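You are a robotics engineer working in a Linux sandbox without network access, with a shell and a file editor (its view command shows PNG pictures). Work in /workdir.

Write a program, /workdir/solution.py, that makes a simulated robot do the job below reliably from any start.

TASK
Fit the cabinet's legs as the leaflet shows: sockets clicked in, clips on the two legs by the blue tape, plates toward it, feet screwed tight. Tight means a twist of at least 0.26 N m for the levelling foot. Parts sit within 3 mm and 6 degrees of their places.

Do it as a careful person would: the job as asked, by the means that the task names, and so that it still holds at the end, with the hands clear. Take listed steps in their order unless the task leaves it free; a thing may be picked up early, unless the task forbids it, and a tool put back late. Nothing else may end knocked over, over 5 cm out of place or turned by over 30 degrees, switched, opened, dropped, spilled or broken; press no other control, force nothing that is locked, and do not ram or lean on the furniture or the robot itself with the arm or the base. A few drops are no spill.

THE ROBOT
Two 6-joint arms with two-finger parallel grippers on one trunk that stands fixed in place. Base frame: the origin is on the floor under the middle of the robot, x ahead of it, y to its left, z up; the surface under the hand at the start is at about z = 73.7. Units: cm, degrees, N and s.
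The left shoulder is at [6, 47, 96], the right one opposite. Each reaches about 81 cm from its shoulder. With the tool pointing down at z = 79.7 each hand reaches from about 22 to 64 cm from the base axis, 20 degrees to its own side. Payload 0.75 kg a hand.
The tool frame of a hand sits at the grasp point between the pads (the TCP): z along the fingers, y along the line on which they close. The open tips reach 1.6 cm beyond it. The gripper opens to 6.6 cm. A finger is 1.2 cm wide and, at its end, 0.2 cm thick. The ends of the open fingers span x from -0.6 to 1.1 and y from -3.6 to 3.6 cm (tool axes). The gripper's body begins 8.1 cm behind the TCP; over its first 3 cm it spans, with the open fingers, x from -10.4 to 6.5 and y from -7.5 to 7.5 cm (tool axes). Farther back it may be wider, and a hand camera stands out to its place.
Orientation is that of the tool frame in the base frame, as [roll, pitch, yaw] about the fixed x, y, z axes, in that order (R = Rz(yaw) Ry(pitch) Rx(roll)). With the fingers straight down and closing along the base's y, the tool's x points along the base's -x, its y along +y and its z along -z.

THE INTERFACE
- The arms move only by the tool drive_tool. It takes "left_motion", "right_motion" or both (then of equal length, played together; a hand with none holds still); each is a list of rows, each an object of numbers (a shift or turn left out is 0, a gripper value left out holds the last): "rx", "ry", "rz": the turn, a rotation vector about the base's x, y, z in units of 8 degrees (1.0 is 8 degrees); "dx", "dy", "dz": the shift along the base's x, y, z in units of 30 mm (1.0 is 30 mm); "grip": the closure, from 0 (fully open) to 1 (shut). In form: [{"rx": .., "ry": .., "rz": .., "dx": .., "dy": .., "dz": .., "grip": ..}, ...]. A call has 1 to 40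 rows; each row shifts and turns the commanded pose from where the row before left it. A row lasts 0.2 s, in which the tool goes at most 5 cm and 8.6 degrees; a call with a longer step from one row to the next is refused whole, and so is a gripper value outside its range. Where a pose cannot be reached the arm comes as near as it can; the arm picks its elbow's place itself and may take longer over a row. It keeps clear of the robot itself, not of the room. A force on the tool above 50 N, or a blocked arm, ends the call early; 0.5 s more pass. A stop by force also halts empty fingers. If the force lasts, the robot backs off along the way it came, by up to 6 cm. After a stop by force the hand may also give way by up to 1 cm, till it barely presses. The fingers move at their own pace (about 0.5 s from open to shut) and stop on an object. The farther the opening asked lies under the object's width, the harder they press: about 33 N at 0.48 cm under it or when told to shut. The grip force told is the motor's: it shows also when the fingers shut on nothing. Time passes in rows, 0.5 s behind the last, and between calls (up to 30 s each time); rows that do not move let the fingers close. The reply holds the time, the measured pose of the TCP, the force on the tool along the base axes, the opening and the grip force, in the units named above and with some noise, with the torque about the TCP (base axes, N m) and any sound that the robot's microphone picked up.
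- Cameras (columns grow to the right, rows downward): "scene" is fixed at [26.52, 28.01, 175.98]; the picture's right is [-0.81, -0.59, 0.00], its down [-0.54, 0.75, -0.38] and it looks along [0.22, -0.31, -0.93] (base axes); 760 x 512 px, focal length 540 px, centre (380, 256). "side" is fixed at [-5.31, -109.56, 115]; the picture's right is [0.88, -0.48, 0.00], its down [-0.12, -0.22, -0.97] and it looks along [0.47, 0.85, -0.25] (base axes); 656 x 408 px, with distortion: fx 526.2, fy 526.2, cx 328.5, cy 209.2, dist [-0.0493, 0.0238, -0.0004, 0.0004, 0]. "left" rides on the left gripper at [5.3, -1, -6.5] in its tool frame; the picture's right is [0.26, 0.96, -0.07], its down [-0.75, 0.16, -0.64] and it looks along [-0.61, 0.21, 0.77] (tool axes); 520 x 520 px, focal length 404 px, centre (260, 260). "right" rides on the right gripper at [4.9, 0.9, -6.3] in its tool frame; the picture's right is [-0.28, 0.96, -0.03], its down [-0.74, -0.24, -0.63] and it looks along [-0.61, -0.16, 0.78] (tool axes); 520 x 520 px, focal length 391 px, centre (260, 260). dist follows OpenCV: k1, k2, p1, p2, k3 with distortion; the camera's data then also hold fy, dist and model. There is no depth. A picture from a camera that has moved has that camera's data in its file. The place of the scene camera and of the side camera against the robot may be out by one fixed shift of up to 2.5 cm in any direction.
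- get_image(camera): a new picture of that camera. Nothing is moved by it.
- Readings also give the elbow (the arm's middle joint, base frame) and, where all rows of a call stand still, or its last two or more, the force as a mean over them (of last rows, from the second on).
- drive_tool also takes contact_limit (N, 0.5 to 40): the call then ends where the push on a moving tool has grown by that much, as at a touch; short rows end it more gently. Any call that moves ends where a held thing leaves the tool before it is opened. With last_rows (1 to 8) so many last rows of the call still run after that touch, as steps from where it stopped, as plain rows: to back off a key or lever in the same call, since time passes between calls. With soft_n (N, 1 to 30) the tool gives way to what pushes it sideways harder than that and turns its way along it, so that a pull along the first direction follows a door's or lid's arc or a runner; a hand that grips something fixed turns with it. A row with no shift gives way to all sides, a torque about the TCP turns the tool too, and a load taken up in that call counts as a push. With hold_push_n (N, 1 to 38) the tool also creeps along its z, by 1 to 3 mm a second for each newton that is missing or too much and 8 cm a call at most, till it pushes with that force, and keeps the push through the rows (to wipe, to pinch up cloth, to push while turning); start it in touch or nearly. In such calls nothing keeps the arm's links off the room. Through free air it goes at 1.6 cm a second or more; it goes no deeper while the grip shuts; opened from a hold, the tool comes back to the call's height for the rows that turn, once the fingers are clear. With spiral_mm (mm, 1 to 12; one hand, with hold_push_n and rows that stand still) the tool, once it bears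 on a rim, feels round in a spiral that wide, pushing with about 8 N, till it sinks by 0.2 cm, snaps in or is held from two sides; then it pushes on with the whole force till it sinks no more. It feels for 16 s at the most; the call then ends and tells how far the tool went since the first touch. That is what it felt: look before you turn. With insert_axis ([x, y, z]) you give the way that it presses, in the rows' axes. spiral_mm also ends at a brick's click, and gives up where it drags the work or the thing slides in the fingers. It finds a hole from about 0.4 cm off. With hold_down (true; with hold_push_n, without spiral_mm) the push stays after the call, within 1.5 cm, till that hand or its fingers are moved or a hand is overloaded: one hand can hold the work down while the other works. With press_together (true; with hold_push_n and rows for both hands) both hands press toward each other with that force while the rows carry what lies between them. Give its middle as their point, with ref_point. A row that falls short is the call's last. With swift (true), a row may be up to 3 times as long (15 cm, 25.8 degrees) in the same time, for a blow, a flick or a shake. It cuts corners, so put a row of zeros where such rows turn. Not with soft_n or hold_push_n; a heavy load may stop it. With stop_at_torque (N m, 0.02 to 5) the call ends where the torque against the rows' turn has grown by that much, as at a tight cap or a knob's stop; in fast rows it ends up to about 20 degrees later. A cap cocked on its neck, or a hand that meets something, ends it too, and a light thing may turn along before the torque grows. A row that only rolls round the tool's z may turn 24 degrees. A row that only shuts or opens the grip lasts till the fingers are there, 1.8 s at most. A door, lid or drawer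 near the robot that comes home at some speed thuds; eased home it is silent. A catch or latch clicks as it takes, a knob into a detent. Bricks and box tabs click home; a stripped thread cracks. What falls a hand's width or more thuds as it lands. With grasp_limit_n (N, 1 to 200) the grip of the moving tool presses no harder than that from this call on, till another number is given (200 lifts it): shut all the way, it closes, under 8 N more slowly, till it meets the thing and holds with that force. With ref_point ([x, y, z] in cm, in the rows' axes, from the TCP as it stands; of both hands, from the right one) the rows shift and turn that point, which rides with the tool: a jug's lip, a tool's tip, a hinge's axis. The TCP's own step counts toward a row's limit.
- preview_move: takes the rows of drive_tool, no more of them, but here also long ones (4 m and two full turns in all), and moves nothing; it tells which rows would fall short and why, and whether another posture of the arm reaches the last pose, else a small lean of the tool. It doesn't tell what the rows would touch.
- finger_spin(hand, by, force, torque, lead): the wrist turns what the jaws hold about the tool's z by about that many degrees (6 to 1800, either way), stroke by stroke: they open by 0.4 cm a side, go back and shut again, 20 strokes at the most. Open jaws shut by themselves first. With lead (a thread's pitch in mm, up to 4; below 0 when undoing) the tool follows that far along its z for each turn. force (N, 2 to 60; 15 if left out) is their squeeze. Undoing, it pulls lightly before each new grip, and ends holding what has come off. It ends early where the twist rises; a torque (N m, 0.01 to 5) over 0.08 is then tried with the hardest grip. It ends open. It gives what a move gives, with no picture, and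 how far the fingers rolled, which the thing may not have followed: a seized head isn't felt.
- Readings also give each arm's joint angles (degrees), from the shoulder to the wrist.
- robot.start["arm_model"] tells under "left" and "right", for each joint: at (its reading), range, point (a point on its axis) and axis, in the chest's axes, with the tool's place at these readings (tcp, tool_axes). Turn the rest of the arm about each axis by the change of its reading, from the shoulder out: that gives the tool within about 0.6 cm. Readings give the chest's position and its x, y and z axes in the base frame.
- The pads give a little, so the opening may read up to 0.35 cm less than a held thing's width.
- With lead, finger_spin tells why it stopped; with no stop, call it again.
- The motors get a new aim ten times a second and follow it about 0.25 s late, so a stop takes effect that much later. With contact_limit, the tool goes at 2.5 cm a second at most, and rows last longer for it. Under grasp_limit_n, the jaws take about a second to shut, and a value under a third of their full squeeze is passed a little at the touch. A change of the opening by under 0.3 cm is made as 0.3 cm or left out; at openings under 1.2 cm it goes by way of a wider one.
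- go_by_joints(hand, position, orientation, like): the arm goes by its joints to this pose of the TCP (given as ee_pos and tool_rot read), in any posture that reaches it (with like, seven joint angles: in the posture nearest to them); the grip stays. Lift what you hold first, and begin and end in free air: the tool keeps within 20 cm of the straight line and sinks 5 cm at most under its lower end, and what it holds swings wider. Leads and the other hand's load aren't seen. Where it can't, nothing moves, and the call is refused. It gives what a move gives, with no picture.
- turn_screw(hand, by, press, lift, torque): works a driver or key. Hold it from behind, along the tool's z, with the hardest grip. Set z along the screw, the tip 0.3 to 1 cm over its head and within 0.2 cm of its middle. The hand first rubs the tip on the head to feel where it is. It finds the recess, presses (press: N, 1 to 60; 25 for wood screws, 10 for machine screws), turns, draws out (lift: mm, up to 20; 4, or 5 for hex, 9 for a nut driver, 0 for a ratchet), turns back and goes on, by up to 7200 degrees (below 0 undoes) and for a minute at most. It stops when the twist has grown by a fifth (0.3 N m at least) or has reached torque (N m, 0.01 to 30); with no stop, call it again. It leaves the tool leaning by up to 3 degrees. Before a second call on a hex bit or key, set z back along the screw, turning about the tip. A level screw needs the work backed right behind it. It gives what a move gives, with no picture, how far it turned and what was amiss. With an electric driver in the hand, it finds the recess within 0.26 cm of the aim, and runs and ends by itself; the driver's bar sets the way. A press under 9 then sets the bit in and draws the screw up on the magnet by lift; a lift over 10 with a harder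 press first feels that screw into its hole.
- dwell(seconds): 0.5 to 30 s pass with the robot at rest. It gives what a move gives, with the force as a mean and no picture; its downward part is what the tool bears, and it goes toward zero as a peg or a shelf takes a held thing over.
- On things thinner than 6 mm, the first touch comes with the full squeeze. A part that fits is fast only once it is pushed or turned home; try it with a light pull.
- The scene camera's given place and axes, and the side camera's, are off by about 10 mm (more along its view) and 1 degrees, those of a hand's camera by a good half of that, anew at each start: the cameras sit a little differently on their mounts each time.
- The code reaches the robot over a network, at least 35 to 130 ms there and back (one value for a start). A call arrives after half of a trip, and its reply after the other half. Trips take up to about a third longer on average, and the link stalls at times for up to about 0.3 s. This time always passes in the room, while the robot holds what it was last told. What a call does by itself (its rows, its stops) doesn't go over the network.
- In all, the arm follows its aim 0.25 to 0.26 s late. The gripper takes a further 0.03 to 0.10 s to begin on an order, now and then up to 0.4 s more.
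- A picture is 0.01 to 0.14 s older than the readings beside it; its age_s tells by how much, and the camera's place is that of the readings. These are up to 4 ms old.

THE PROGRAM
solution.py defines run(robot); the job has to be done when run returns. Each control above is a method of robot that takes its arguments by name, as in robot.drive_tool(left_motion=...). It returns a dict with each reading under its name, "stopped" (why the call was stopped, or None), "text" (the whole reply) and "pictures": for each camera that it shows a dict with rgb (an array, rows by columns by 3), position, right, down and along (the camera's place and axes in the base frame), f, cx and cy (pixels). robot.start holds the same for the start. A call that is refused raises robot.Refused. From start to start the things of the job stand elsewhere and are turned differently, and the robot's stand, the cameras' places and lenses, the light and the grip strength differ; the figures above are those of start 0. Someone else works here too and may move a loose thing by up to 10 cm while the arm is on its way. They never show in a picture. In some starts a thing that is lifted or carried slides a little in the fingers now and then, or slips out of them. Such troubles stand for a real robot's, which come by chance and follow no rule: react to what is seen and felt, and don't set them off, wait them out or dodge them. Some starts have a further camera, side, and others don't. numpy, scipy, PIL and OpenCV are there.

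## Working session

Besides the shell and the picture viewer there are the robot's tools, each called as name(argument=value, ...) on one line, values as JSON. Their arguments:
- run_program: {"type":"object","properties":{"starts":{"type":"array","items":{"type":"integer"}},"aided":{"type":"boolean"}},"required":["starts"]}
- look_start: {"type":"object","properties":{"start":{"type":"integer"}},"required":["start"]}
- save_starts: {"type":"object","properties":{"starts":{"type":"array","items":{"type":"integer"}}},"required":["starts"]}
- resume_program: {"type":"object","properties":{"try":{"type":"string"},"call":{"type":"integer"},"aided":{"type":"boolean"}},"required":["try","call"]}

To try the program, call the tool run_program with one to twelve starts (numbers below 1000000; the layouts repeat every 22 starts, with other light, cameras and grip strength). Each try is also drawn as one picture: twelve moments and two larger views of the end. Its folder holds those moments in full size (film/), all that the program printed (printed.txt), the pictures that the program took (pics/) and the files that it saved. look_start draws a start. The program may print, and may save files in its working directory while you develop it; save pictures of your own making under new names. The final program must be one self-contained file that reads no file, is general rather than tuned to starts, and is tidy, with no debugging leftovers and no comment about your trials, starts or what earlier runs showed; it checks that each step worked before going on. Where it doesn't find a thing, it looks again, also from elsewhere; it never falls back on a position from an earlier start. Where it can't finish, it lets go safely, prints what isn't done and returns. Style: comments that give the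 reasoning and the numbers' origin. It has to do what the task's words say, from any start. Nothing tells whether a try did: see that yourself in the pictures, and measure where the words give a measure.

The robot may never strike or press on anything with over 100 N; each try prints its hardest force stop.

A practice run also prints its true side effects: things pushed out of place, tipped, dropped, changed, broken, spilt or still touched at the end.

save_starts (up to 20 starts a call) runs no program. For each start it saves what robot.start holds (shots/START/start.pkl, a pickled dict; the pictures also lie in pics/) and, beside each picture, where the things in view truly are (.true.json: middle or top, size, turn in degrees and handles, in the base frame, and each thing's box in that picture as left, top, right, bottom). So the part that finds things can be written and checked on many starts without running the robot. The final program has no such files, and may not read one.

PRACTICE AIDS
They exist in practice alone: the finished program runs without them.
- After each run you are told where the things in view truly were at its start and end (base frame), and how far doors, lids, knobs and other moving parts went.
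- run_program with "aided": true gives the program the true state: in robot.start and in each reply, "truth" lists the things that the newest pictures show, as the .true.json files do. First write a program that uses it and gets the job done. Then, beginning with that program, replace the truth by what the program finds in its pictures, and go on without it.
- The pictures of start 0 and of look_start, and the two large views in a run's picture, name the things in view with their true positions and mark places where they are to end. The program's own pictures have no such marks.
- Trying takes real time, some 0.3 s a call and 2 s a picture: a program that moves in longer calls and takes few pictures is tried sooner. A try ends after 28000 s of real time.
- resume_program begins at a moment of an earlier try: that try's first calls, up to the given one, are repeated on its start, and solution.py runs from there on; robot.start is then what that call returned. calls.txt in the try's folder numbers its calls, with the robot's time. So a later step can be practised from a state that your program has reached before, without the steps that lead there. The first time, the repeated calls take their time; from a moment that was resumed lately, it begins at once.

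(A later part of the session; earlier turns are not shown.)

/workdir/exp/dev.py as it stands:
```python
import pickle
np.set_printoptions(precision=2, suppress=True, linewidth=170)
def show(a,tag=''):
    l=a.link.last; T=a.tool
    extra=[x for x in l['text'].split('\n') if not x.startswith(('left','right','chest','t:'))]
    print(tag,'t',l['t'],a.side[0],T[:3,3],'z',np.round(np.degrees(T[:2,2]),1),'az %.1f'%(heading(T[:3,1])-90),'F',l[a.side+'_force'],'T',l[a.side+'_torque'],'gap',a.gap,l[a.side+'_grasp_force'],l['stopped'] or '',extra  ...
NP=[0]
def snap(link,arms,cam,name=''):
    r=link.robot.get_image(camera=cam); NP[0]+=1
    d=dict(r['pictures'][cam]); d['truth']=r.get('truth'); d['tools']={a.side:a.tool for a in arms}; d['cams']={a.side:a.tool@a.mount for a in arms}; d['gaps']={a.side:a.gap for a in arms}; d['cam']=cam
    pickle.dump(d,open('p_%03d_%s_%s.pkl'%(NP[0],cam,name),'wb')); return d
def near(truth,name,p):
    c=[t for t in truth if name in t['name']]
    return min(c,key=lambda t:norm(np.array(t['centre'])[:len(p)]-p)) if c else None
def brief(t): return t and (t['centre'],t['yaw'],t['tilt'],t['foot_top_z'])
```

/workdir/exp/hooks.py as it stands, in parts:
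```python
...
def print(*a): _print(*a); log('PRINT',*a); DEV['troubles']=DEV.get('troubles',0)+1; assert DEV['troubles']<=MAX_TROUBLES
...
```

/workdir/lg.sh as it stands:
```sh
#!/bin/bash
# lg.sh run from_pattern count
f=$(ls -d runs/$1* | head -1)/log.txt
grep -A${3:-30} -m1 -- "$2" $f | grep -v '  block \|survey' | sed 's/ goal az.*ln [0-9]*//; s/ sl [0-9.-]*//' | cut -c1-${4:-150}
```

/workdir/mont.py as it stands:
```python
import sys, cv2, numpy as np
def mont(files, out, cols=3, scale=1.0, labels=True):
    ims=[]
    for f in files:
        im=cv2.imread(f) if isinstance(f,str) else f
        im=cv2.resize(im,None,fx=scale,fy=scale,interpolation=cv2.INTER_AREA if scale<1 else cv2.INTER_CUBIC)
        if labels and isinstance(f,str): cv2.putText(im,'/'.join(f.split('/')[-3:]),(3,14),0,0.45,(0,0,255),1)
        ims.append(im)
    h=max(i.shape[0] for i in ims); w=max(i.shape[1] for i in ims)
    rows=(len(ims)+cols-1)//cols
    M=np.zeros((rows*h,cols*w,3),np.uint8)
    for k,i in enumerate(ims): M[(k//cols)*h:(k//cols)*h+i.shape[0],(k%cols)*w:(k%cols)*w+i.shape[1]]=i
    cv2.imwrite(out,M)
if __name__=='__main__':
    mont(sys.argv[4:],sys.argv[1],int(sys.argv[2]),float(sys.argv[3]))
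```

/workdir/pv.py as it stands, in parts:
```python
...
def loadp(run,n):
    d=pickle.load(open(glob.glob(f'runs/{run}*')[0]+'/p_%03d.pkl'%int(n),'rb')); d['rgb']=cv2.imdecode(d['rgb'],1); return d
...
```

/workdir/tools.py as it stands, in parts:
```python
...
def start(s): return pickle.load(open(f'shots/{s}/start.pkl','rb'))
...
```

```bash
cd /workdir && cat src/80_job.py; cat pv.py t7.py t10.py dev.py
```

```text
# ---------------------------------------------------------------------------
# The job
# ---------------------------------------------------------------------------

PITCH = 0.3  # of the foot's thread, cm a turn
# The twist read at the wrist when a foot counts as tight: the 0.26 N m asked for, the wrist's own
# friction (0.15 at most) and a margin. From about 0.8 N m on, the whole panel turns.
TIGHT = 0.55
PLUMB_REACH = 56.5  # from the shoulder, at which a plumb hand can still turn a foot
FRONT = ("front left", "front right")


class Job(Hands):
    def __init__(self, robot):
        super().__init__(robot)
        self.tight = set()

    # Sliding the panel

    def stretch(self, poses):
        """How far the corners lie from their arms' shoulders at these panel poses, at the worst."""
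        return np.max([norm((poses @ self.seat("socket", corner))[..., :2, 3] - self.arm_for(corner).shoulder[:2], axis=-1)
                       for corner in CORNERS], axis=0)

    def free_way(self, goal):
        """Whether the panel can slide straight to the goal without coming near anything."""
        rims = [along(slab(block.pose, *BOARDS[name][:2] * self.scale), 0.5)[0] for name, block in self.blocks.items()]
        rims += [body for part in self.loose if self.panel.outside(part.place) > 0 for body in part.bodies]
        points = np.vstack(rims + [np.zeros((1, 3))])
        gaps = [self.panel.at(between(self.panel.pose, goal, share)).outside(points).min()
                for share in np.linspace(0, 1, 9)]
        return min(gaps) > min(1.5, gaps[0] - 0.2)

    def poses_nearby(self):
        """Panel poses to choose from. The front holes, where the pressing is done, stay over the table."""
        poses = np.array([shifted(turned(self.panel.pose, self.panel.place, turn), shift)
                          for turn in range(-45, 46, 3) for shift in grid(22, 1.0)])
        holes = np.array([(inv(self.edge) @ poses @ self.seat("socket", corner))[:, 0, 3] for corner in FRONT])
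        return poses[holes.min(axis=0) > 0.5]

    def effort(self, poses, start):
        """How far the panel's corners move between start and these poses, at the most."""
        corners = np.c_[slab(np.eye(4), *PANEL[:2] * self.scale), np.ones(4)].T
        return norm((poses - start) @ corners, axis=-2).max(axis=-1)

    def slide_to_best(self, poses, costs):
        goal = next((poses[i] for i in np.argsort(costs)[:3000] if self.free_way(poses[i])), self.panel.pose)
        log("slide", to_six(self.panel.pose), to_six(goal), self.stretch(goal))  #DEV
        if self.effort(goal, self.panel.pose) > 1.5:
            self.slide(goal)

    def draw_near(self):
        """The back corners lie up to 76 cm from the shoulders, too far to work at; so the panel is drawn in."""
        self.survey()
        poses = self.poses_nearby()
        self.slide_to_best(poses, np.maximum(self.stretch(poses), PLUMB_REACH - 1)
                           + 0.05 * self.effort(poses, self.panel.pose))

    def put_back(self, home):
        self.survey()
        poses = np.concatenate([self.poses_nearby(), [home]])
        self.slide_to_best(poses, self.effort(poses, home))

    def slide(self, goal):
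        """Both hands take what is topmost on the front corners, and slide the panel by it."""
        self.park()
        holds = []
        for arm, corner in zip(self.arms, FRONT):
            kind = next(kind for kind in ("foot", "leg", "socket") if kind in self.fitted[corner])
            handle = self.stack(corner)[kind]
            poses = grasps(handle)
            # Square to the panel, the two hands (15 cm wide, 25 cm apart) are clear of each other.
            skew = np.abs(poses[:, :3, 1] @ self.panel.pose[:3, 1])
            costs = arm.strain(poses) + arm.strain(goal @ inv(self.panel.pose) @ poses) + np.where(skew < 0.3, 0, np.inf)
            if np.isinf(costs.min()):
                raise Trouble("the panel is out of reach")
            self.fly(arm, raised(poses[costs.argmin()], 6.0), OPENING)
            self.see_panel(self.view(arm))
            handle = self.stack(corner)[kind]
            self.tight.discard(corner)  # sliding the panel by a foot may undo it a little
            self.take_hold(arm, handle, grasps(handle, poses[costs.argmin()]))
            arm.relax()
            holds.append(inv(self.panel.pose) @ arm.tool)
        start, aim = self.panel.pose, goal
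        for _ in range(3):  # the soft arms trail by a centimetre or two, so what is left is added on
            count = int(min(self.effort(aim, start) / 0.8 + 3, 40))
            way = [between(start, aim, share) for share in np.linspace(0, 1, count)]
            rows = [arm.rows(arm.track([pose @ hold for pose in way], 1.5)) for arm, hold in zip(self.arms, holds)]
            if self.link.call("drive_tool", left_motion=rows[0], right_motion=rows[1])["stopped"]:
                self.arms[0].command = self.arms[1].command = None
                raise Stopped("the panel doesn't slide")
            left, right = (arm.tool[:3, 3] for arm in self.arms)
            yaw = heading(right - left) - heading((holds[1] - holds[0])[:3, 3])
            self.note_panel(upright((left + right - rot_z(yaw) @ (holds[0] + holds[1])[:3, 3]) / 2, yaw))
            log("  slid", to_six(inv(goal) @ self.panel.pose), *self.arms)  #DEV
            if self.effort(self.panel.pose, goal) < 0.6:
                break
            start, aim = aim, between(aim, goal @ inv(self.panel.pose) @ aim, min(1, 2 / self.effort(self.panel.pose, goal)))
        for arm in self.arms:
            arm.relax()
        for arm in self.arms:
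            self.let_go(arm, Thing(self.shapes["foot"], goal))

    # Screwing

    @staticmethod
    def swing(arm, pose, axis, sense):
        """How far the hand can carry on round a plumb axis from this pose."""
        angles = np.arange(0, 330, 4.0)
        twist = wrap(heading(pose[:3, 1]) - 90 - arm.outward(axis)) + sense * angles
        possible = np.isfinite(arm.strain(np.array([turned(pose, axis, sense * a) for a in angles]), 180))
        return angles[max(np.argmin(possible & (sense * twist < 160)) - 1, 0)]

    def stroke_start(self, arm, foot):
        """The grasp from which the longest stroke begins. Out of plumb reach, a leaning hand circles the foot."""
        best = 0, None
        for lean in (0, 10, 15, 20, 25, 30, 35):
            middle = raised(grasps(foot, frame(axes=leaning(arm.outward(foot.place), lean))), -0.3)
            half = min(self.swing(arm, middle, foot.place, sense) for sense in (1, -1))
            half = half if lean == 0 else min(half, 60)
            if half > best[0] + 4:
                best = half, turned(middle, foot.place, half)
        if best[1] is None:
            raise Trouble("the foot is out of reach")
        return best[1]

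    def stroke(self, arm, foot, seat_level):
        """One clockwise stroke with the foot in the fingers. It ends early, and tells so, where the twist rises."""
        start, turned_by = arm.tool, 0.0
        length = self.swing(arm, start, foot.place, -1)
        angles = [0.0]
        while angles[-1] < length:
            # The stop comes 0.25 s late and the twist grows by 0.12 N m a degree, so the end is taken slowly.
            to_go = foot.place[2] - seat_level - angles[-1] / 360 * PITCH * self.scale
            angles.append(min(angles[-1] + (8.0 if to_go > 0.17 else 3.0), length))
        poses = [raised(turned(start, foot.place, -angle), -angle / 360 * PITCH * self.scale) for angle in angles]
        try:
            arm.play(arm.track(poses, 3.0), stop_at_torque=0.25)
        except Stopped:
            pass
        turned_by = (heading(start[:3, 1]) - heading(arm.tool[:3, 1]) + 10) % 360 - 10
        foot.pose = shifted(foot.pose, carry(arm.tool @ inv(start), foot.place) - foot.place)
        log("  stroke", turned_by, foot.place - [0, 0, seat_level], arm, arm.command is None)  #DEV
        return arm.command is None

    def twist_tight(self, arm):
        """Turns on by single degrees and tells whether the twist reaches TIGHT."""
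        for _ in range(12):
            arm.drive([{"dx": 0.0}] * 3)
            log("  twist", arm)  #DEV
            if arm.reading("torque")[2] >= TIGHT:
                return True
            arm.drive([{"rz": -1 / 8}])
        return False

    def screw(self, corner, foot=None):
        """Screws a foot down, stroke by stroke, until it is tight. If it is given, the hand holds it already."""
        arm, tight = self.arm_for(corner), False
        seat_level = carry(self.panel.pose, self.seat("foot", corner)[:3, 3])[2]
        if foot is None:
            foot = self.stack(corner)["foot"]
            middle = frame(axes=leaning(arm.outward(foot.place), 0))
            self.travel(arm, raised(grasps(foot, middle), 5.0), OPENING)
            self.see_panel(self.view(arm))
            foot = self.stack(corner)["foot"]
            self.fly(arm, raised(self.stroke_start(arm, foot), 4.0))
            self.take_hold(arm, foot, self.stroke_start(arm, foot))
        axis = carry(self.panel.pose, self.seat("foot", corner)[:3, 3])
        for _ in range(40):
            stopped = self.stroke(arm, foot, seat_level)
            self.fitted[corner]["foot"] = foot.at(raised(self.seat("foot", corner), foot.place[2] - seat_level))
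            if stopped:
                tight = self.twist_tight(arm)
                break
            axis[:2] += 0.5 * (foot.place - axis)[:2]  # the panel may creep
            foot.pose = upright([*axis[:2], max(foot.place[2], seat_level - 0.1)], 0)
            arm.relax()
            arm.set_grip(OPENING)
            here, start = arm.tool, self.stroke_start(arm, foot)
            back = (heading(start[:3, 1]) - heading(here[:3, 1]) + 20) % 360 - 20
            count = int(abs(back) / 16) + 3
            way = [turned(between(here, turned(start, axis, -back), min(3 * share, 1)), axis, back * share)
                   for share in np.linspace(0, 1, count)]
            arm.play(arm.track(way + [start]), swift=True)
            arm.settle(start, 0.08, tries=3)
            self.shut_on(arm, foot)
        arm.set_grip(OPENING)
        arm.back_off()
        self.fly(arm, raised(grasps(foot, frame(axes=leaning(arm.outward(foot.place), 0))), 5.0))
        off = self.check_seat(arm, "foot", corner)
        if not tight or abs(off[2]) > 0.3:
            raise Trouble("the foot isn't tight" if not tight else "the foot sticks short of its seat")
        self.fitted[corner]["foot"] = foot.at(self.seat("foot", corner))
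        self.tight.add(corner)

    # The steps

    def fetch(self, kind, corner):
        """Gets a part of this kind into the hand that serves the corner."""
        arm = self.arm_for(corner)
        goal = Thing(self.shapes[kind], self.panel.pose @ self.seat(kind, corner))
        parts = [part for part in self.loose if part.kind == kind]
        if not parts:
            raise Trouble(f"no loose {kind} is to be seen")
        cost, part = min(((self.best_grasp(arm, part, goal)[0], part) for part in parts), key=lambda pair: pair[0])
        if cost > 9:  # as much as a lean of 35 degrees at both ends
            offers = [(self.best_grasp(giver, part)[0], giver, part) for part in parts
                      for giver in [min(self.arms, key=lambda arm: norm(arm.shoulder - part.place))]]
            # The awkward ones are handed over; that leaves the easy ones for the arm that fits them itself.
            cost, giver, part = min(offers, key=lambda offer: abs(offer[0] - 3.5))
            if np.isinf(cost):
                raise Trouble(f"no {kind} is within reach")
            part = self.hand_over(giver, part, arm, goal)
        self.pick(arm, part, goal)

    def fit(self, kind, corner):
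        arm = self.arm_for(corner)
        if kind == "foot" and kind in self.fitted[corner]:
            return self.screw(corner)
        self.fetch(kind, corner)
        touch = self.enter(arm, corner)
        part = Thing(self.shapes[kind], arm.tool @ arm.load.pose)
        if kind == "foot":
            arm.load = None
            return self.screw(corner, part)
        if not self.press_home(arm, touch):
            raise Trouble(f"the {kind} doesn't go home")
        self.fitted[corner][kind] = part.at(self.seat(kind, corner))
        self.let_go(arm, part)
        off = self.check_seat(arm, kind, corner)
        if norm(off[:3]) > 0.5 and not self.clicked():
            del self.fitted[corner][kind]
            raise Trouble(f"the {kind} doesn't sit right")

    def recover(self):
        """After any trouble: frees the hands, sets down what they hold, and looks at everything anew."""
        for arm in self.arms:
            if arm.load and arm.gap < 0.8:
                arm.load = None
            if arm.command is not None:
                arm.relax()
            if not arm.load:
                arm.set_grip(OPENING)
            if arm.command is None:
                arm.back_off(3.0)
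        for arm in self.arms:
            if arm.load:
                self.set_down(arm, self.best_stand(arm, arm, None), 15)
        if self.panel:
            self.survey()

    def attempt(self, what, action, *arguments, tries=4):
        """Does a step, again after trouble. Tells whether it worked."""
        for count in range(tries):
            log("==", what, count)  #DEV
            try:
                if count or any(arm.load or arm.command is None for arm in self.arms):
                    self.recover()
                action(*arguments)
                return True
            except (Trouble, self.link.robot.Refused) as trouble:
                print(f"{what}: {trouble}")
        return False

    def work(self):
        for arm in self.arms:
            arm.jump(arm.tool)
        if not (self.attempt("calibrating", self.calibrate) and self.attempt("looking round", self.survey)):
            return
        home = self.panel.pose
        for kind, corner in PLAN:
            if kind != "socket" and ("leg" if kind != "leg" else "socket") not in self.fitted[corner]:
                continue
            if (kind, corner) == PLAN[2]:
                self.attempt("drawing the panel near", self.draw_near)
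            self.attempt(f"{corner} {kind}", self.fit, kind, corner)
        self.attempt("putting the panel back", self.put_back, home)
        for corner in FRONT:
            if "foot" in self.fitted[corner] and corner not in self.tight:
                self.attempt(f"{corner} foot", self.screw, corner)


# The front sockets come first, as they are the handles for sliding the panel. Otherwise each
# step begins on the side where its parts lie, and at the back, so that the hand needn't reach over.
PLAN = ([("socket", corner) for corner in CORNERS]
        + [("leg", corner) for corner in ("back right", "front right", "back left", "front left")]
        + [("clip", corner) for corner in FRONT]
        + [("foot", corner) for corner in ("back right", "front right", "back left", "front left")])


def run(robot):
    job = Job(robot)
    job.work()
    job.attempt("clearing the hands", job.park, tries=2)
    undone = [f"{corner} {kind}" for kind, corner in PLAN
              if kind not in job.fitted[corner] or kind == "foot" and corner not in job.tight]
    print("Not done: " + ", ".join(undone) if undone else "All legs are fitted.")
"""pv.py run n,n,n [cols] [scale] [crop x0,y0,x1,y1] [gamma] [nofit]"""
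import sys,glob,pickle,cv2,numpy as np
from mont import mont
def loadp(run,n):
    d=pickle.load(open(glob.glob(f'runs/{run}*')[0]+'/p_%03d.pkl'%int(n),'rb')); d['rgb']=cv2.imdecode(d['rgb'],1); return d
if __name__=='__main__':
    a=sys.argv[1:]+[None]*6; ims=[]
    for n in a[1].split(','):
        run=a[0]
        if ':' in n: run,n=n.split(':')
        d=loadp(run,n); k=float(a[3] or 1); im=d['rgb'][:,:,::-1]; im=(255*(im/255.)**float(a[5] or .8)).astype(np.uint8)
        im=cv2.resize(im,None,fx=k,fy=k,interpolation=cv2.INTER_CUBIC if k>=1 else cv2.INTER_AREA)
        if not a[6]:
          for px,nn,off,found,miss,_ in d['fits']:
            for p,ok,ms in zip(px,found,miss): cv2.circle(im,tuple(np.round(((p+.5)*k-.5)*16).astype(int).tolist()),14,(0,255,0) if ok and abs(ms)<1.3 else (0,160,255) if ok else (0,0,255),-1,cv2.LINE_AA,4)
        if a[4] and a[4]!='-':
            x0,y0,x1,y1=[int(int(v)*k) for v in a[4].split(',')]; im=im[y0:y1,x0:x1].copy()
        cv2.putText(im,str(n),(3,20),0,.7,(0,0,255),2); ims.append(im)
    mont(ims,'v/a.png',int(a[2] or 3),1)
from dev import *
from pv import loadp
def mkview(d,margin=.06): return View(d,d['pose'],finger_bodies(d['tool'],d['gap'],margin))
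def clipshape(p,sc):
    ro,ri,h,px,y0,y1,nx,pz0,pz1=p
    plate=np.array([[-0.9,-y0,pz1],[-px,-y0,pz1],[-px,-y1-.02,pz1]]); plate=np.vstack([plate,plate[::-1]*[-1,1,1]])
    return Shape("clip",sc,PALE,waist=4.15,period=360,solids=[drum(ro,0,h,.1),prism(oblong(-px,px,-y1,-y0,pz0),pz1-pz0),prism(oblong(-nx,nx,-2.6,-1.9,.07),h-.14)],
      marks=[(*along(disc(ri,h-.04)[::-1],.25),PALE),(*along(np.roll(disc(ro-.025,h-.06),8,axis=0)[:41],.3,closed=False),PALE),(*along(plate,.45,closed=False),PALE)])
if __name__=='__main__':
  P0=np.array([2.075,1.78,1.8,2.17,2.51,2.85,.79,.05,1.75]); ims=[]
  for run,n in (('015_start0',62),('015_start0',63),('015_start11',60),('015_start11',61),('015_start3',58),('015_start3',59),('014_start3',76)):
    d=loadp(run,n); sc=d['scale']; v=mkview(d); pan=d['things'][0][1]
    for k in (1,1.02):
        S=clipshape(P0*[k,k,1,k,k,k,k,1,1],sc)
        if d['load']: pose=d['tool']@d['load'][1]
        else: pose=min([p for kk,p,_ in d['things'] if kk=='clip'],key=lambda p:norm(p[:3,3]-d['tool'][:3,3]))
        f=Fit(v,Thing(S,pose),(1,1,1,2,2,5),(12,8,5,3,3))
        t=min([t for t in d['truth'] if 'clip' in t['name']],key=lambda t:norm(t['centre']-pose[:3,3]))
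        print(run,n,k,'sc %.3f'%sc,np.array(t['size'])/sc,'z over table %.2f'%(f.pose[2,3]-pan[2,3]+1.8*sc),'vs truth %.2f'%(f.pose[2,3]+.9*sc-t['centre'][2]),'sup %.2f close %.2f'%(f.support,f.closeness))
        if k==1 and run=='015_start3':
            c=v.project(f.thing.place+UP).astype(int); r=150 if d['load'] else 110; im=draw(v,[f],'',3 if r<150 else 2); kk=im.shape[0]//520; ims.append(im[max(c[1]-r-20,0)*kk:(c[1]+r)*kk,(c[0]-r)*kk:(c[0]+r+30)*kk])
  mont(ims,'v/a.png',2,1)
from t7 import *
import dev
def footshape(p,sc):
    r,h,b,zm,fl=p; dev.FL=fl/10
    return Shape("foot",sc,PALE,waist=4.75,solids=[drum(r,0,h,b)],stems=[drum(1,-1.8,0,.1)],marks=[(*along(disc(r,zm),.17),PALE)])
P=np.array([2.33,1.6,.07,1.53,.25]); D=[]; ims=[]
for run,n in (('016_start15',66),('016_start15',67),('016_start15',68),('016_start15',70),('016_start20',71),('016_start20',72)):
    d=loadp(run,n); sc=d['scale']; v=mkview(d); S=make_shapes(sc)
    t=min([t for t in d['truth'] if 'foot' in t['name']],key=lambda t:norm(t['centre']-d['tool'][:3,3])); pose=true_pose(t,S)
    fs=[Fit(v,Thing(footshape(P,sc),pose@upright((0,0,0),a)),(1,1,1,2,2,5),(12,8,5,3,3)) for a in range(0,22,3)]
    f=max(fs,key=lambda f:f.closeness); print(run,n,np.array([f.closeness for f in fs]),'sup %.2f'%f.support,f.thing.place-pose[:3,3],'%.1f %.1f'%(tilt_of(f.pose),wrap(yaw_of(f.pose)-t['yaw'],22.5)))
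    ray=f.thing.place-v.pose[:3,3]; D.append((v,sc,shifted(f.pose,ray*(pose[2,3]-.08-f.pose[2,3])/ray[2])))
def sco(P): return np.mean([Fit(v,Thing(footshape(P,sc),pose),(1,1,.005,1,1,5),(5,3,3)).closeness for v,sc,pose in D])
b=sco(P); print(b)
for st in (.04,.02,.02,.01):
    for i in range(5):
        for s in (1,-1):
            Q=P.copy(); Q[i]+=s*st; c=sco(Q)
            if c>b: b,P=c,Q; break
    print(b,P.round(3).tolist())
for v,sc,pose in D:
    f=Fit(v,Thing(footshape(P,sc),pose),(1,1,1,3,3,5),(5,3,3)); print('%.2f'%f.support,f.thing.place-pose[:3,3],'%.1f'%tilt_of(f.pose)); c=v.project(f.thing.place+UP).astype(int); ims.append(draw(v,[f],'',1)[max(c[1]-140,0):c[1]+130,c[0]-130:c[0]+130])
mont(ims,'v/a.png',6,1)
import glob,pickle,sys,time,os
from tools import start,truth,mont
exec(''.join(open(f).read() for f in sorted(glob.glob('/workdir/src/*.py'))))
def log(*a): pass
np.set_printoptions(precision=2,suppress=True,linewidth=170)
KIND={'leg socket':'socket','cabinet leg':'leg','kick board clip':'clip','levelling foot':'foot','cabinet floor panel':'panel'}
def true_pose(t,shapes):
    sh=shapes[KIND[t['name']]]; c=np.array(t['centre'],float); sc=shapes['leg'].waist/3.2
    if sh.name=='panel': return upright(c+UP*.9*sc,t['yaw'])
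    c[2]-=(sh.height-sh.stem)/2
    if sh.name=='clip': c+=rot_z(t['yaw'])@[0,.45*sc,0]
    return upright(c,t['yaw'])
def draw(view,fits,text='',k=1):
    im=view.rgb[:,:,::-1].astype(np.uint8).copy(); im=(255*(im/255.)**.7).astype(np.uint8)
    m=view.mask(view.cover).astype(np.uint8); cs,_=cv2.findContours(1-m,cv2.RETR_LIST,cv2.CHAIN_APPROX_SIMPLE); cv2.drawContours(im,cs,-1,(255,255,0),1)
    im=cv2.resize(im,None,fx=k,fy=k,interpolation=cv2.INTER_CUBIC)
    for f in fits:
        if hasattr(f,'debug'):
            px,n,off,found,miss,_=f.debug
            for p,ok,ms in zip(px,found,miss): cv2.circle(im,tuple(np.round(((p+.5)*k-.5)*16).astype(int).tolist()),18,(0,255,0) if ok and abs(ms)<1.3 else (0,160,255) if ok else (0,0,255),-1,cv2.LINE_AA,4)
    cv2.putText(im,text,(3,20),0,.6,(0,0,255),2); return im
```

```bash
cd /workdir && ls runs | tail -14; ./lg.sh 016_start15 "back right foot" 60 220; sed -n '555,640p' runs/016_start15*/calls.txt | cut -c1-200 | head -70
```

```text
011_start6
012_start6
013_start6
014_start0
014_start3
015_start0
015_start11
015_start15
015_start20
015_start3
015_start8
016_start15
016_start20
016_start8
 654 #65 c471 == back right foot 0
 656 #66 c473   look [-0.09 0.17 0.31] foot[44.55 -34.03 75.90] y95 t0.2 (err[-0.05 -0.03 0.21] y0 T0)
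 656 #66 c473   grasp r[45.28 -34.46 82.20] az 20 ln 0 Fz 3 Tz -0.06 gap 6.60 off[0.73 -0.43 4.26]
 668 #67 c482   load sup 0.84/124 [-0.01 0.01 0.03 -0.33 0.72 -0.26] foot[51.74 -15.75 89.49] y116 t0.8 (err[-0.06 -0.05 -0.01] y-0 T0)
 668 #67 c482   panel sup 0.95/22 [0.11 -0.14 -0.00 -0.00 0.00 0.04]
 668 #67 c482   fused [-0.16 0.17 0.06 0.04 -0.09 -0.74] panel[40.69 1.76 75.26] y-94 t0.1 (err[0.19 0.16 -0.09] y-0 T0)
 668 #67 c482   leg top sup 0.93/85 [0.01 -0.06 -0.03]
 678 #67 c492   touch r[48.24 -11.76 88.78] az 40 ln 1 Fz -1 Tz -0.03 gap 4.35 off[0.01 0.03 0.05]
 679 #67 c493   circle 0.00 r[48.17 -11.86 88.10] az 40 ln 0 Fz 6 Tz 0.03 gap 4.35 off[-0.06 -0.07 -0.62]
 684 #67 c494   stroke 159.91 [48.18 -11.83 1.03] r[48.18 -11.82 87.98] az -120 ln 0 Fz 2 Tz 0.16 gap 4.35 False
 705 #67 c500   stroke 311.32 [48.22 -11.68 0.76] r[48.23 -11.74 87.40] az -116 ln 1 Fz 3 Tz 0.15 gap 4.35 False
 727 #67 c508   stroke 315.48 [48.18 -11.73 0.53] r[48.17 -11.73 87.24] az -120 ln 0 Fz 1 Tz 0.15 gap 4.35 False
 746 #67 c514   stroke 315.52 [48.24 -11.75 0.28] r[48.25 -11.73 86.91] az -119 ln 0 Fz 4 Tz 0.14 gap 4.35 False
 768 #67 c521   !! ['stopped in row 13 (right hand): the held thing left the tool; the commanded pose is now the measured one']
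 768 #67 c521   stroke 238.69 [47.43 -10.74 0.37] r[47.43 -10.66 87.13] az -43 ln 1 Fz -0 Tz -0.01 gap 0.00 True
 770 #67 c522   twist r[47.41 -10.65 87.13] az -43 ln 1 Fz 0 Tz 0.00 gap 0.00
 772 #67 c524   twist r[47.41 -10.65 87.13] az -43 ln 0 Fz 2 Tz 0.12 gap 0.00
 774 #67 c526   twist r[47.34 -10.71 87.17] az -44 ln 0 Fz 0 Tz 0.10 gap 0.00
 775 #67 c528   twist r[47.40 -10.62 87.15] az -45 ln 1 Fz 2 Tz 0.13 gap 0.00
 777 #67 c530   twist r[47.38 -10.60 87.15] az -46 ln 0 Fz 1 Tz 0.07 gap 0.00
 779 #67 c532   twist r[47.38 -10.62 87.15] az -47 ln 0 Fz -0 Tz 0.10 gap 0.00
 781 #67 c534   twist r[47.30 -10.65 87.15] az -48 ln 0 Fz -1 Tz 0.11 gap 0.00
 783 #67 c536   twist r[47.47 -10.54 87.12] az -49 ln 1 Fz 2 Tz 0.11 gap 0.00
 785 #67 c538   twist r[47.31 -10.68 87.11] az -50 ln 0 Fz 0 Tz 0.07 gap 0.00
 787 #67 c540   twist r[47.43 -10.58 87.14] az -51 ln 0 Fz 1 Tz 0.12 gap 0.00
 789 #67 c542   twist r[47.41 -10.60 87.14] az -52 ln 0 Fz 2 Tz 0.12 gap 0.00
 791 #67 c544   twist r[47.38 -10.60 87.13] az -53 ln 0 Fz 1 Tz 0.17 gap 0.00
 799 #68 c550   panel sup 1.00/54 [0.10 -0.19 -0.01 0.01 -0.03 0.81]
 799 #68 c550   fused [0.03 0.06 -0.13 -0.03 0.06 0.03] panel[40.56 1.64 75.07] y-94 t0.0 (err[0.05 0.04 -0.29] y0 T0)
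 799 #68 c550   seat sup 0.98/143 [0.06 0.13 0.26 -0.46 0.69 -0.82] foot[48.42 -11.80 85.04] y-94 t0.9 (err[0.02 -0.10 -0.06] y-0 T1)
 799 #68 c550 PRINT back right foot: the foot isn't tight
 799 #68 c550 == back right foot 1
 813 #70 c558   panel sup 1.00/46 [-0.13 -0.07 -0.00 -0.00 0.01 0.04]
 813 #70 c558   fused [0.02 0.04 -0.10 -0.02 0.05 0.03] panel[40.54 1.69 75.10] y-94 t0.1 (err[0.04 0.10 -0.25] y0 T0)
 826 #70 c563   !! ['stopped in row 13 (right hand): the held thing left the tool; the commanded pose is now the measured one']
 826 #70 c563   stroke 90.06 [49.08 -12.58 0.69] r[49.02 -12.53 87.20] az 106 ln 1 Fz -0 Tz -0.09 gap 0.00 True
 827 #70 c564   twist r[49.01 -12.54 87.20] az 106 ln 1 Fz -1 Tz -0.07 gap 0.00
 829 #70 c566   twist r[48.92 -12.60 87.20] az 106 ln 0 Fz -0 Tz 0.12 gap 0.00
 831 #70 c568   twist r[49.04 -12.61 87.20] az 105 ln 1 Fz 1 Tz 0.11 gap 0.00
 833 #70 c570   twist r[49.04 -12.60 87.20] az 104 ln 1 Fz 0 Tz 0.13 gap 0.00
 834 #70 c572   twist r[49.25 -12.53 87.22] az 103 ln 1 Fz 2 Tz 0.11 gap 0.00
 836 #70 c574   twist r[49.26 -12.53 87.21] az 102 ln 1 Fz 3 Tz 0.13 gap 0.00
 838 #70 c576   twist r[49.13 -12.71 87.24] az 101 ln 1 Fz 0 Tz 0.14 gap 0.00
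 840 #70 c578   twist r[49.19 -12.64 87.24] az 99 ln 1 Fz 2 Tz 0.09 gap 0.00
 842 #70 c580   twist r[49.16 -12.67 87.24] az 98 ln 1 Fz 0 Tz 0.13 gap 0.00
 844 #70 c582   twist r[49.13 -12.71 87.24] az 97 ln 1 Fz -1 Tz 0.11 gap 0.00
 846 #70 c584   twist r[49.07 -12.74 87.24] az 97 ln 1 Fz -1 Tz 0.12 gap 0.00
 848 #70 c586   twist r[49.12 -12.78 87.24] az 95 ln 1 Fz -1 Tz 0.17 gap 0.00
 855 #71 c592   panel sup 1.00/39 [0.02 -0.08 -0.00 -0.00 -0.00 -0.23]
 855 #71 c592   fused [-0.04 -0.02 0.08 -0.02 -0.16 -0.07] panel[40.44 1.71 75.29] y-94 t0.2 (err[-0.06 0.11 -0.07] y0 T0)
 855 #71 c592   seat sup 0.97/143 [-0.22 -0.51 0.05 0.98 -0.81 -0.01] foot[47.62 -11.41 85.08] y-94 t1.4 (err[0.02 -0.01 -0.02] y0 T3)
 855 #71 c592 PRINT back right foot: the foot isn't tight
 855 #71 c592 == back right foot 2
 869 #73 c600   panel sup 1.00/45 [-0.08 -0.07 -0.00 -0.00 0.00 0.04]
 869 #73 c600   fused [-0.03 -0.01 0.06 -0.07 -0.17 -0.06] panel[40.46 1.71 75.26] y-94 t0.2 (err[-0.04 0.11 -0.10] y0 T0)
555 805.9 s drive_tool
556 806.0 s get_image
557 812.8 s drive_tool
558 812.8 s get_image
559 818.1 s drive_tool
560 819.2 s drive_tool
561 820.6 s drive_tool
562 822.3 s drive_tool
563 825.8 s drive_tool
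564 826.9 s drive_tool
565 827.6 s drive_tool
566 828.8 s drive_tool
567 829.6 s drive_tool
568 830.7 s drive_tool
569 831.5 s drive_tool
570 832.6 s drive_tool
571 833.4 s drive_tool
572 834.5 s drive_tool
573 835.3 s drive_tool
574 836.4 s drive_tool
575 837.2 s drive_tool
576 838.3 s drive_tool
577 839.1 s drive_tool
578 840.2 s drive_tool
579 841.0 s drive_tool
580 842.1 s drive_tool
581 842.9 s drive_tool
582 844.0 s drive_tool
583 844.8 s drive_tool
584 845.9 s drive_tool
585 846.7 s drive_tool
586 847.8 s drive_tool
587 848.8 s drive_tool
588 850.1 s drive_tool
589 851.7 s drive_tool
590 852.5 s go_by_joints
591 855.0 s drive_tool
592 855.1 s get_image
593 856.1 s drive_tool
594 857.0 s drive_tool
595 858.0 s drive_tool
596 858.9 s drive_tool
597 862.1 s drive_tool
598 862.1 s get_image
599 868.6 s drive_tool
600 868.6 s get_image
601 873.9 s drive_tool
602 875.0 s drive_tool
603 875.8 s drive_tool
604 877.5 s drive_tool
605 878.2 s drive_tool
606 879.0 s drive_tool
607 879.8 s drive_tool
608 880.5 s drive_tool
609 881.7 s drive_tool
610 884.1 s drive_tool
611 885.2 s drive_tool
612 886.0 s drive_tool
613 887.1 s drive_tool
614 887.9 s drive_tool
615 889.0 s drive_tool
616 889.8 s drive_tool
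617 891.0 s drive_tool
618 891.7 s drive_tool
619 892.9 s drive_tool
620 893.6 s drive_tool
621 894.8 s drive_tool
622 895.5 s drive_tool
623 896.7 s drive_tool
624 897.4 s drive_tool
```

View /workdir/start0/pics/000_scene.png

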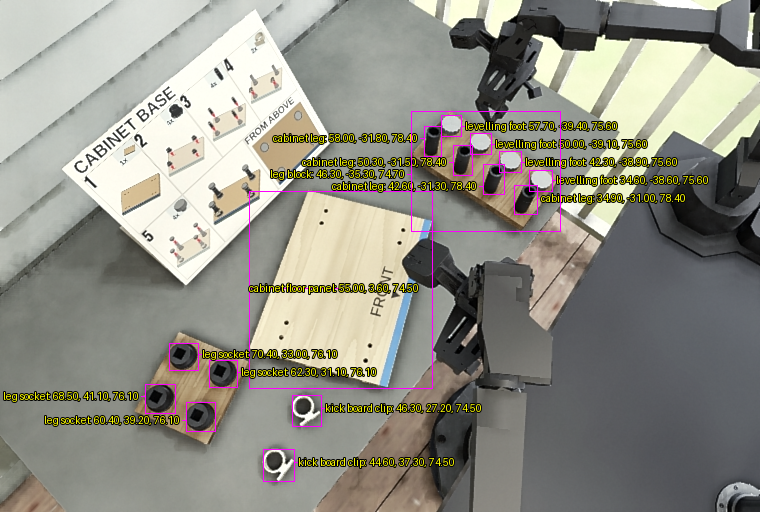

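```bash
cd /workdir && ls -t exp | head; cat runs/013_start6/printed.txt | tail -50 | cut -c1-220
```

```text
hooks.py
e4.py
e3.py
e2.py
e1.py
cal.py
dev.py
s6 30 t 264.1 r [42.12 -6.53 88.36] z [ 0.1 -0.4] az -269.4 F [-2.5, -5.0, 2.2] T [0.0, -0.09, 0.13] gap 4.46 33.1  
s6 60 t 265.9 r [42.18 -6.48 88.35] z [-0.2 -0.4] az 60.4 F [3.1, 3.4, 4.0] T [-0.26, 0.12, 0.13] gap 4.46 32.7  
s6 90 t 267.6 r [42.28 -6.48 88.29] z [-0.6 -0.3] az 30.5 F [-5.4, -5.5, 4.2] T [-0.13, 0.16, 0.15] gap 4.46 32.6  
s6 120 t 269.4 r [42.3  -6.49 88.26] z [-0.6 -0.2] az 0.4 F [-5.3, -6.3, -0.6] T [0.21, -0.06, 0.13] gap 4.46 33.1  
s6 150 t 271.1 r [42.29 -6.55 88.21] z [-0.7  0.1] az -29.3 F [12.1, 12.8, 1.6] T [-0.1, 0.04, 0.11] gap 4.46 32.6  
s6 180 t 272.9 r [42.29 -6.63 88.19] z [-0.6  0.4] az -59.5 F [9.4, 12.1, 3.1] T [0.01, 0.26, 0.11] gap 4.46 32.8  
   truth stroke ([42.1, -6.7, 85.9], 2.0, 0, [84.2, 87.5])
regrip t 284.3 r [42.05 -6.68 88.13] z [ 0.2 -0.3] az -239.9 F [1.5, 1.9, 0.9] T [-0.13, 0.17, 0.04] gap 4.5 32.4  
s7 30 t 286.4 r [42.07 -6.56 88.11] z [-0.3 -0.5] az -269.4 F [-10.6, -11.2, 3.9] T [0.02, 0.03, 0.13] gap 4.5 33.0  
s7 60 t 288.2 r [42.02 -6.5  88.08] z [-0.4 -0.3] az 60.3 F [-6.7, -6.7, 2.1] T [-0.01, 0.13, 0.1] gap 4.5 32.9  
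s7 90 t 289.9 r [42.09 -6.38 88.06] z [-0.5 -0.2] az 30.5 F [-0.6, -0.9, 3.6] T [-0.11, 0.19, 0.11] gap 4.5 33.2  
s7 120 t 291.7 r [42.15 -6.38 88.04] z [-0.7  0.2] az 0.5 F [5.2, 4.5, -0.2] T [0.1, 0.05, 0.11] gap 4.5 33.8  
s7 150 t 293.4 r [42.21 -6.41 87.99] z [-0.5  0.4] az -29.3 F [7.7, 9.0, 0.0] T [0.39, -0.18, 0.17] gap 4.5 32.9  
s7 180 t 295.3 r [42.26 -6.49 87.97] z [-0.2  0.5] az -59.4 F [12.1, 13.0, 1.3] T [0.11, -0.01, 0.15] gap 4.5 32.4  
   truth stroke ([42.1, -6.6, 85.7], -176.0, 1, [84.0, 87.4])
regrip t 305.4 r [42.07 -6.66 87.98] z [ 0.3 -0.1] az -239.9 F [8.3, 10.9, -0.2] T [0.16, -0.13, -0.04] gap 4.5 32.9  
s8 30 t 308.0 r [42.12 -6.6  87.97] z [-0.  -0.3] az -269.5 F [-9.8, -11.0, 0.6] T [0.26, -0.19, 0.2] gap 4.5 32.9  
s8 60 t 309.7 r [42.12 -6.54 87.92] z [-0.2 -0.4] az 60.6 F [-3.7, -3.1, 3.3] T [0.01, -0.03, 0.13] gap 4.5 33.4  
s8 90 t 311.5 r [42.13 -6.51 87.9 ] z [-0.4 -0.3] az 30.6 F [-8.2, -9.1, 3.8] T [0.24, -0.09, 0.16] gap 4.5 32.6  
s8 120 t 313.2 r [42.17 -6.52 87.88] z [-0.6 -0. ] az 0.7 F [0.9, 1.9, 0.4] T [0.05, -0.02, 0.14] gap 4.5 32.7  
s8 150 t 315.0 r [42.21 -6.53 87.85] z [-0.6  0.4] az -29.4 F [7.7, 8.6, 1.8] T [0.09, 0.07, 0.12] gap 4.5 33.2  
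s8 180 t 316.7 r [42.23 -6.55 87.82] z [-0.4  0.5] az -59.1 F [7.1, 7.8, 0.3] T [0.13, 0.02, 0.06] gap 4.5 33.0  
   truth stroke ([42.1, -6.7, 85.6], 5.0, 0, [83.9, 87.3])
regrip t 327.7 r [42.02 -6.55 87.92] z [ 0.3 -0.2] az -239.7 F [-6.9, -9.1, 0.3] T [0.08, -0.09, 0.09] gap 4.52 32.6  
s9 30 t 329.7 r [42.01 -6.53 87.8 ] z [ 0.1 -0.4] az -269.4 F [-9.3, -11.4, 0.1] T [0.12, -0.21, 0.14] gap 4.52 33.0  
s9 60 t 331.5 r [42.07 -6.46 87.79] z [-0.3 -0.3] az 60.4 F [-9.3, -10.8, 1.3] T [0.05, -0.12, 0.1] gap 4.52 32.9  
s9 90 t 333.3 r [42.12 -6.41 87.77] z [-0.3 -0.2] az 30.6 F [-8.9, -8.2, 4.2] T [0.07, 0.0, 0.14] gap 4.52 32.7  
s9 120 t 335.0 r [42.18 -6.43 87.75] z [-0.5  0. ] az 0.7 F [-2.2, -2.2, 0.0] T [0.18, 0.07, 0.23] gap 4.52 32.9  
s9 150 t 336.9 r [42.02 -6.31 87.73] z [-0.6  0.2] az -21.6 F [-0.2, 0.2, 0.3] T [-0.05, 0.04, 0.14] gap 4.52 32.8 stopped in row 6 (right hand): the torque grew by the amount asked; the commanded pose is now the measure
   truth stroke ([41.8, -6.5, 85.5], -136.0, 1, [83.8, 87.2])
more t 337.7 r [42.01 -6.3  87.74] z [-0.6  0.2] az -21.5 F [-4.2, -4.6, -0.6] T [0.13, -0.15, 0.37] gap 4.52 33.4  
more t 338.5 r [42.02 -6.3  87.72] z [-0.6  0.2] az -22.3 F [3.5, 3.5, 1.2] T [0.04, 0.05, 0.48] gap 4.52 33.2  
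more t 339.3 r [42.01 -6.3  87.73] z [-0.6  0.2] az -23.2 F [-5.7, -8.1, 0.5] T [0.17, -0.16, 0.71] gap 4.52 33.0  
more t 340.0 r [41.95 -6.29 87.71] z [-0.8  0.1] az -23.8 F [-6.9, -8.2, 0.4] T [0.21, -0.15, 0.81] gap 4.52 32.4  
more t 340.8 r [41.94 -6.26 87.71] z [-0.7  0.2] az -24.5 F [2.4, 2.0, 0.5] T [0.12, -0.06, 0.85] gap 4.52 33.2  
more t 341.5 r [41.69 -6.14 87.72] z [-1.  -0.1] az -25.5 F [-12.1, -13.4, 0.0] T [0.28, -0.07, 0.8] gap 4.52 33.1  
more t 342.2 r [41.65 -6.08 87.71] z [-1. -0.] az -26.3 F [-1.4, -2.0, 0.1] T [-0.02, 0.07, 0.82] gap 4.52 33.5  
more t 343.0 r [41.64 -5.98 87.72] z [-0.9  0.1] az -27.4 F [-2.4, -3.1, 0.8] T [0.09, 0.07, 0.87] gap 4.52 32.5  
more t 343.7 r [41.59 -5.94 87.73] z [-0.9  0.1] az -28.0 F [-3.6, -4.5, -0.7] T [0.18, -0.16, 0.87] gap 4.52 32.6  
more t 344.7 r [41.46 -5.9  87.75] z [-1.2  0. ] az -29.3 F [-5.0, -4.8, 0.6] T [-0.07, 0.11, 0.75] gap 4.52 32.9  
more t 345.4 r [41.46 -5.85 87.75] z [-1.1  0. ] az -30.5 F [-6.6, -6.4, 0.2] T [0.19, 0.07, 0.78] gap 4.52 32.9  
more t 346.2 r [41.46 -5.82 87.74] z [-1.1  0.2] az -31.1 F [3.2, 6.0, 1.5] T [-0.14, 0.13, 0.83] gap 4.52 33.0  
   truth end ([41.2, -6.0, 85.5], -145.0, 2, [83.8, 87.3])
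more t 347.0 r [41.39 -5.8  87.78] z [-1.2  0. ] az -33.5 F [-12.1, -12.0, 0.2] T [0.27, -0.19, 0.95] gap 4.52 32.7  
more t 347.7 r [41.34 -5.71 87.78] z [-1.2  0.1] az -36.5 F [-5.0, -4.0, 0.1] T [0.07, 0.04, 1.03] gap 4.52 33.4  
more t 348.6 r [41.22 -5.63 87.76] z [-1.5  0.2] az -39.3 F [-5.4, -3.6, 1.2] T [0.16, -0.08, 1.07] gap 4.52 32.1  
more t 349.3 r [41.19 -5.65 87.76] z [-1.6  0.1] az -42.2 F [-5.9, -5.0, -0.4] T [0.21, -0.16, 1.04] gap 4.52 33.2  
more t 350.1 r [41.16 -5.67 87.82] z [-1.8 -0. ] az -45.3 F [-11.7, -11.3, 0.1] T [0.15, -0.16, 1.02] gap 4.52 33.5  
more t 350.8 r [41.19 -5.58 87.8 ] z [-1.7  0.3] az -48.5 F [-1.0, 1.3, 2.6] T [0.0, 0.14, 1.02] gap 4.52 33.1  
   truth end ([40.9, -5.6, 85.6], -160.0, 3, [83.7, 87.4])
```

```bash
cd /workdir && cat exp/$(ls -t exp | grep -v hooks | head -1) | cut -c1-220 | head -80; ls runs/016_start15 | tr '\n' ' ' | cut -c1-600
```

```text
def run(robot):
    link=Link(robot); L,R=arms=Arm(link,'left'),Arm(link,'right'); tr=robot.start['truth']; sc=.971
    for a in arms: setcal(a,6)
    P=upright([50.7,6.6,75.67],-89); NR=carry(P,np.array([13.5,-9,0])*sc)
    L.jump(frame([40,35,95],DOWN)); R.jump(frame([35,-35,97],DOWN))
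    def tru(a,name,tag=''):
        t=near(snap(link,arms,a.side,tag)['truth'] or [],name,a.tool[:3,3])
        if t is None or norm(t['centre']-a.tool[:3,3])>12: t=near(snap(link,arms,'side',tag)['truth'] or [],name,a.tool[:3,3])
        print('   truth',tag,brief(t)); return t
    def pick(a,t,az,depth,lift,ln=0,off=np.zeros(3)):
        c=lambda t: (np.array(t['centre'])+rot_z(t['yaw'])@off)[:2]
        G=frame([*c(t),t['foot_top_z'][1]-depth],leaning(az,ln))
        a.move(raised(G,12),raised(G,3+depth)); a.settle(raised(G,3+depth),.1)
        a.move(G,pace=1.5); a.settle(G)
        a.set_grip(0); show(a,"shut"); assert a.gap>1; H=inv(a.tool)@upright([*c(t),t['foot_top_z'][0]],t['yaw'])
        a.move(raised(G,2.5),pace=.6); a.move(raised(G,lift)); t=tru(a,t['name'],'held')
        if t: H2=inv(a.tool)@upright([*c(t),t['foot_top_z'][0]],t['yaw']); print('H',H[:3,3],H2[:3,3]); return H2
        return H
    def press(a,G,depth,forces=(3,6,10,15,20,25,30),search=False):
        a.move(raised(G,4),raised(G,.4)); print('settle',a.settle(raised(G,.4),.05)); show(a,'hover'); print('touch z',G[2,3])
        a.move(raised(G,-.1),pace=.2); show(a,'touch')
        if search:
            for r in (.1,.2,.3):
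                a.play(a.track([shifted(G,toward(k*30)*r) for k in range(14)]+[G,G],-UP*5)); show(a,'circle %.1f'%r)
                if a.tool[2,3]<G[2,3]-.15: break
            G=frame([*a.tool[:2,3],G[2,3]],G[:3,:3])
        for d in np.arange(.4,depth+.01,.4):
            a.move(raised(G,-d),pace=.3); show(a,'d%.1f'%d)
            if a.tool[2,3]>G[2,3]-d+.5: break
        for f in forces:
            T=raised(G,a.tool[2,3]-G[2,3]-.1); a.play(a.track([T,T],-UP*f)); show(a,'f%d'%f)
    def letgo(a,name,w=6.6):
        T=a.tool; a.drift*=0; a.play([a.aim(a.q,0)]*2); show(a,'relax'); a.set_grip(w); a.move(raised(T,5),pace=1.5); t=tru(a,name,'after'); a.move(raised(T,10),grip=6.6); return t
    def hand(name,t,az,depth,ln,w,R,X,to):
        H=pick(R,t,az,depth,8,ln); G=upright(X,t['yaw']+to-az)@inv(H); R.move(raised(G,7)); press(R,G,0,(2,)); t=letgo(R,name,w); R.move(frame([35,35*np.sign(R.shoulder[1]),97],DOWN)); return t
    t=hand('socket',near(tr,'socket',[67.8,36.4]),-22,0,25,4.8,L,np.array([40.5,-1.5,75.67]),-50)
    H=pick(R,t,30,0.2,6)
    press(R,upright(NR+[.12,.12,0],-89)@inv(H),1.2,(10,20),True); s=letgo(R,'socket')
    t=near(tr,'cabinet leg',[38,-24]); R.move(frame([38,-20,95],DOWN))
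    H=pick(R,t,wrap(t['yaw'],90),1.5,8); yaw=t['yaw']+wrap(-89-t['yaw'],90)
    press(R,upright([*s['centre'][:2],s['foot_top_z'][1]],yaw)@inv(H),2.0,(5,15)); leg=letgo(R,'cabinet leg')
    t=near(tr,'foot',[38,-33]); H=pick(R,t,0,-.3,16); R.move(frame([*NR[:2],93],leaning(120,0)))
    G=upright([*leg['centre'][:2],leg['foot_top_z'][1]],t['yaw']+120)@inv(H)
    press(R,G,.8,(3,)); tru(R,'foot','set')
    a=R; C=carry(G,H[:3,3]); G=raised(G,a.tool[2,3]-G[2,3]); done=False
    for stroke in range(12):
        for ang in range(30,181,30):
            z=a.tool[2,3]-G[2,3]
            st=a.play(a.track([raised(turned(G,C,-(ang-30+k*5)),z) for k in range(1,7)],-UP*3),stop_at_torque=.25); show(a,'s%d %d'%(stroke,ang))
            if st or abs(a.reading('torque')[2])>.28: done=True; break
        tru(a,'foot','stroke')
        if done: break
        T=a.tool; z=T[2,3]-G[2,3]; a.play(a.track([T,T])); a.set_grip(6.0)
        a.play(a.track([raised(turned(G,C,-k),z) for k in range(176,-1,-8)])); a.settle(raised(G,z)); a.set_grip(0); show(a,"regrip"); assert a.gap>1
    for k in range(12):
        link.call('drive_tool',right_motion=[dict(rz=-1/8)]); show(a,'more')
    tru(a,'foot','end')
    for k in range(6):
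        link.call('drive_tool',right_motion=[dict(rz=-3/8)]); show(a,'more')
    tru(a,'foot','end')
    link.call('drive_tool',right_motion=[dict(grip=0)]*3+[dict(dz=.5,grip=0)]*5)
    snap(link,arms,'right','end');snap(link,arms,'side')
calls.txt film film.png log.txt p_001.pkl p_002.pkl p_003.pkl p_004.pkl p_005.pkl p_006.pkl p_007.pkl p_008.pkl p_009.pkl p_010.pkl p_011.pkl p_012.pkl p_013.pkl p_014.pkl p_015.pkl p_016.pkl p_017.pkl p_018.pkl p_019.pkl p_020.pkl p_021.pkl p_022.pkl p_023.pkl p_024.pkl p_025.pkl p_026.pkl p_027.pkl p_028.pkl p_029.pkl p_030.pkl p_031.pkl p_032.pkl p_033.pkl p_034.pkl p_035.pkl p_036.pkl p_037.pkl p_038.pkl p_039.pkl p_040.pkl p_041.pkl p_042.pkl p_043.pkl p_044.pkl p_045.pkl p_046.pkl p_047.pkl p_048.pkl p_049.pkl p_050.pkl p_051.pkl p_052.pkl p_053.pkl p_054.pkl p_055.pkl p_056.pkl p_057.pk
```

```bash
cd /workdir && python3 - <<'E'
from pv import loadp
for n in (67,68,69,70,71,72,73,74):
    try: d=loadp('016_start15',n)
    except Exception as e: continue
    for t in d['truth']:
        if ('foot' in t['name'] and t['centre'][2]>80) or 'panel' in t['name']: print(n,d['cam'],t['name'],t['centre'],t['yaw'],t['tilt'])
print(d['truth'][0])
import pickle
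s=pickle.load(open('shots/15/start.pkl','rb')); print(s.keys())
E
grep -m1 calibrated runs/016_start15/log.txt | cut -c1-500; tail -5 runs/016_start15/printed.txt
```

```text
67 right cabinet floor panel [40.5, 1.6, 74.5] -94.0 0
67 right levelling foot [51.8, -15.7, 89.4] -133.0 0
68 right cabinet floor panel [40.5, 1.6, 74.5] -94.0 0
68 right levelling foot [48.4, -11.7, 85.0] 33.0 1
69 scene cabinet floor panel [40.5, 1.6, 74.5] -94.0 0
69 scene levelling foot [48.4, -11.7, 85.0] 33.0 1
70 right cabinet floor panel [40.5, 1.6, 74.5] -94.0 0
70 right levelling foot [48.4, -11.7, 85.0] 33.0 1
71 right cabinet floor panel [40.5, 1.6, 74.5] -94.0 0
71 right levelling foot [47.6, -11.4, 85.0] 32.0 3
72 scene cabinet floor panel [40.5, 1.6, 74.5] -94.0 0
72 scene levelling foot [47.6, -11.4, 85.0] 32.0 3
73 right cabinet floor panel [40.5, 1.6, 74.5] -94.0 0
73 right levelling foot [47.6, -11.4, 85.0] 32.0 3
74 right cabinet floor panel [40.5, 1.6, 74.5] -94.0 0
74 right levelling foot [47.6, -11.5, 85.1] 32.0 3
{'name': 'cabinet floor panel', 'centre': [40.5, 1.6, 74.5], 'size': [36.0, 27.5, 1.7], 'yaw': -94.0, 'tilt': 0, 'foot_top_z': [73.6, 75.3]}
dict_keys(['stopped', 'text', 't', 'left_ee_pos', 'left_tool_rot', 'left_force', 'left_torque', 'left_finger_gap', 'left_grasp_force', 'left_joint angles', 'left_elbow', 'right_ee_pos', 'right_tool_rot', 'right_force', 'right_torque', 'right_finger_gap', 'right_grasp_force', 'right_joint angles', 'right_elbow', 'chest position', 'chest axes', 'pictures', 'arm_model'])
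  83 #21 c46 calibrated [0.61 -0.51 0.34 -2.52 -1.46 1.63 0.09 0.48 -0.92 -0.15 -0.09 -0.29 -0.12 -0.04 0.01 0.23 0.31 -0.39 -0.23 1.03 -0.89 0.43 1.50 -5.43 -0.17 0.34 0.33 0.19 0.48 -0.09 0.12 0.04 0.01 -0.00 -0.09 -0.15 51.42 7.45 75.21 -108.53 0.95] 0.92
back right foot: the foot isn't tight
back right foot: the foot isn't tight
back right foot: the foot isn't tight
back right foot: the foot isn't tight
```

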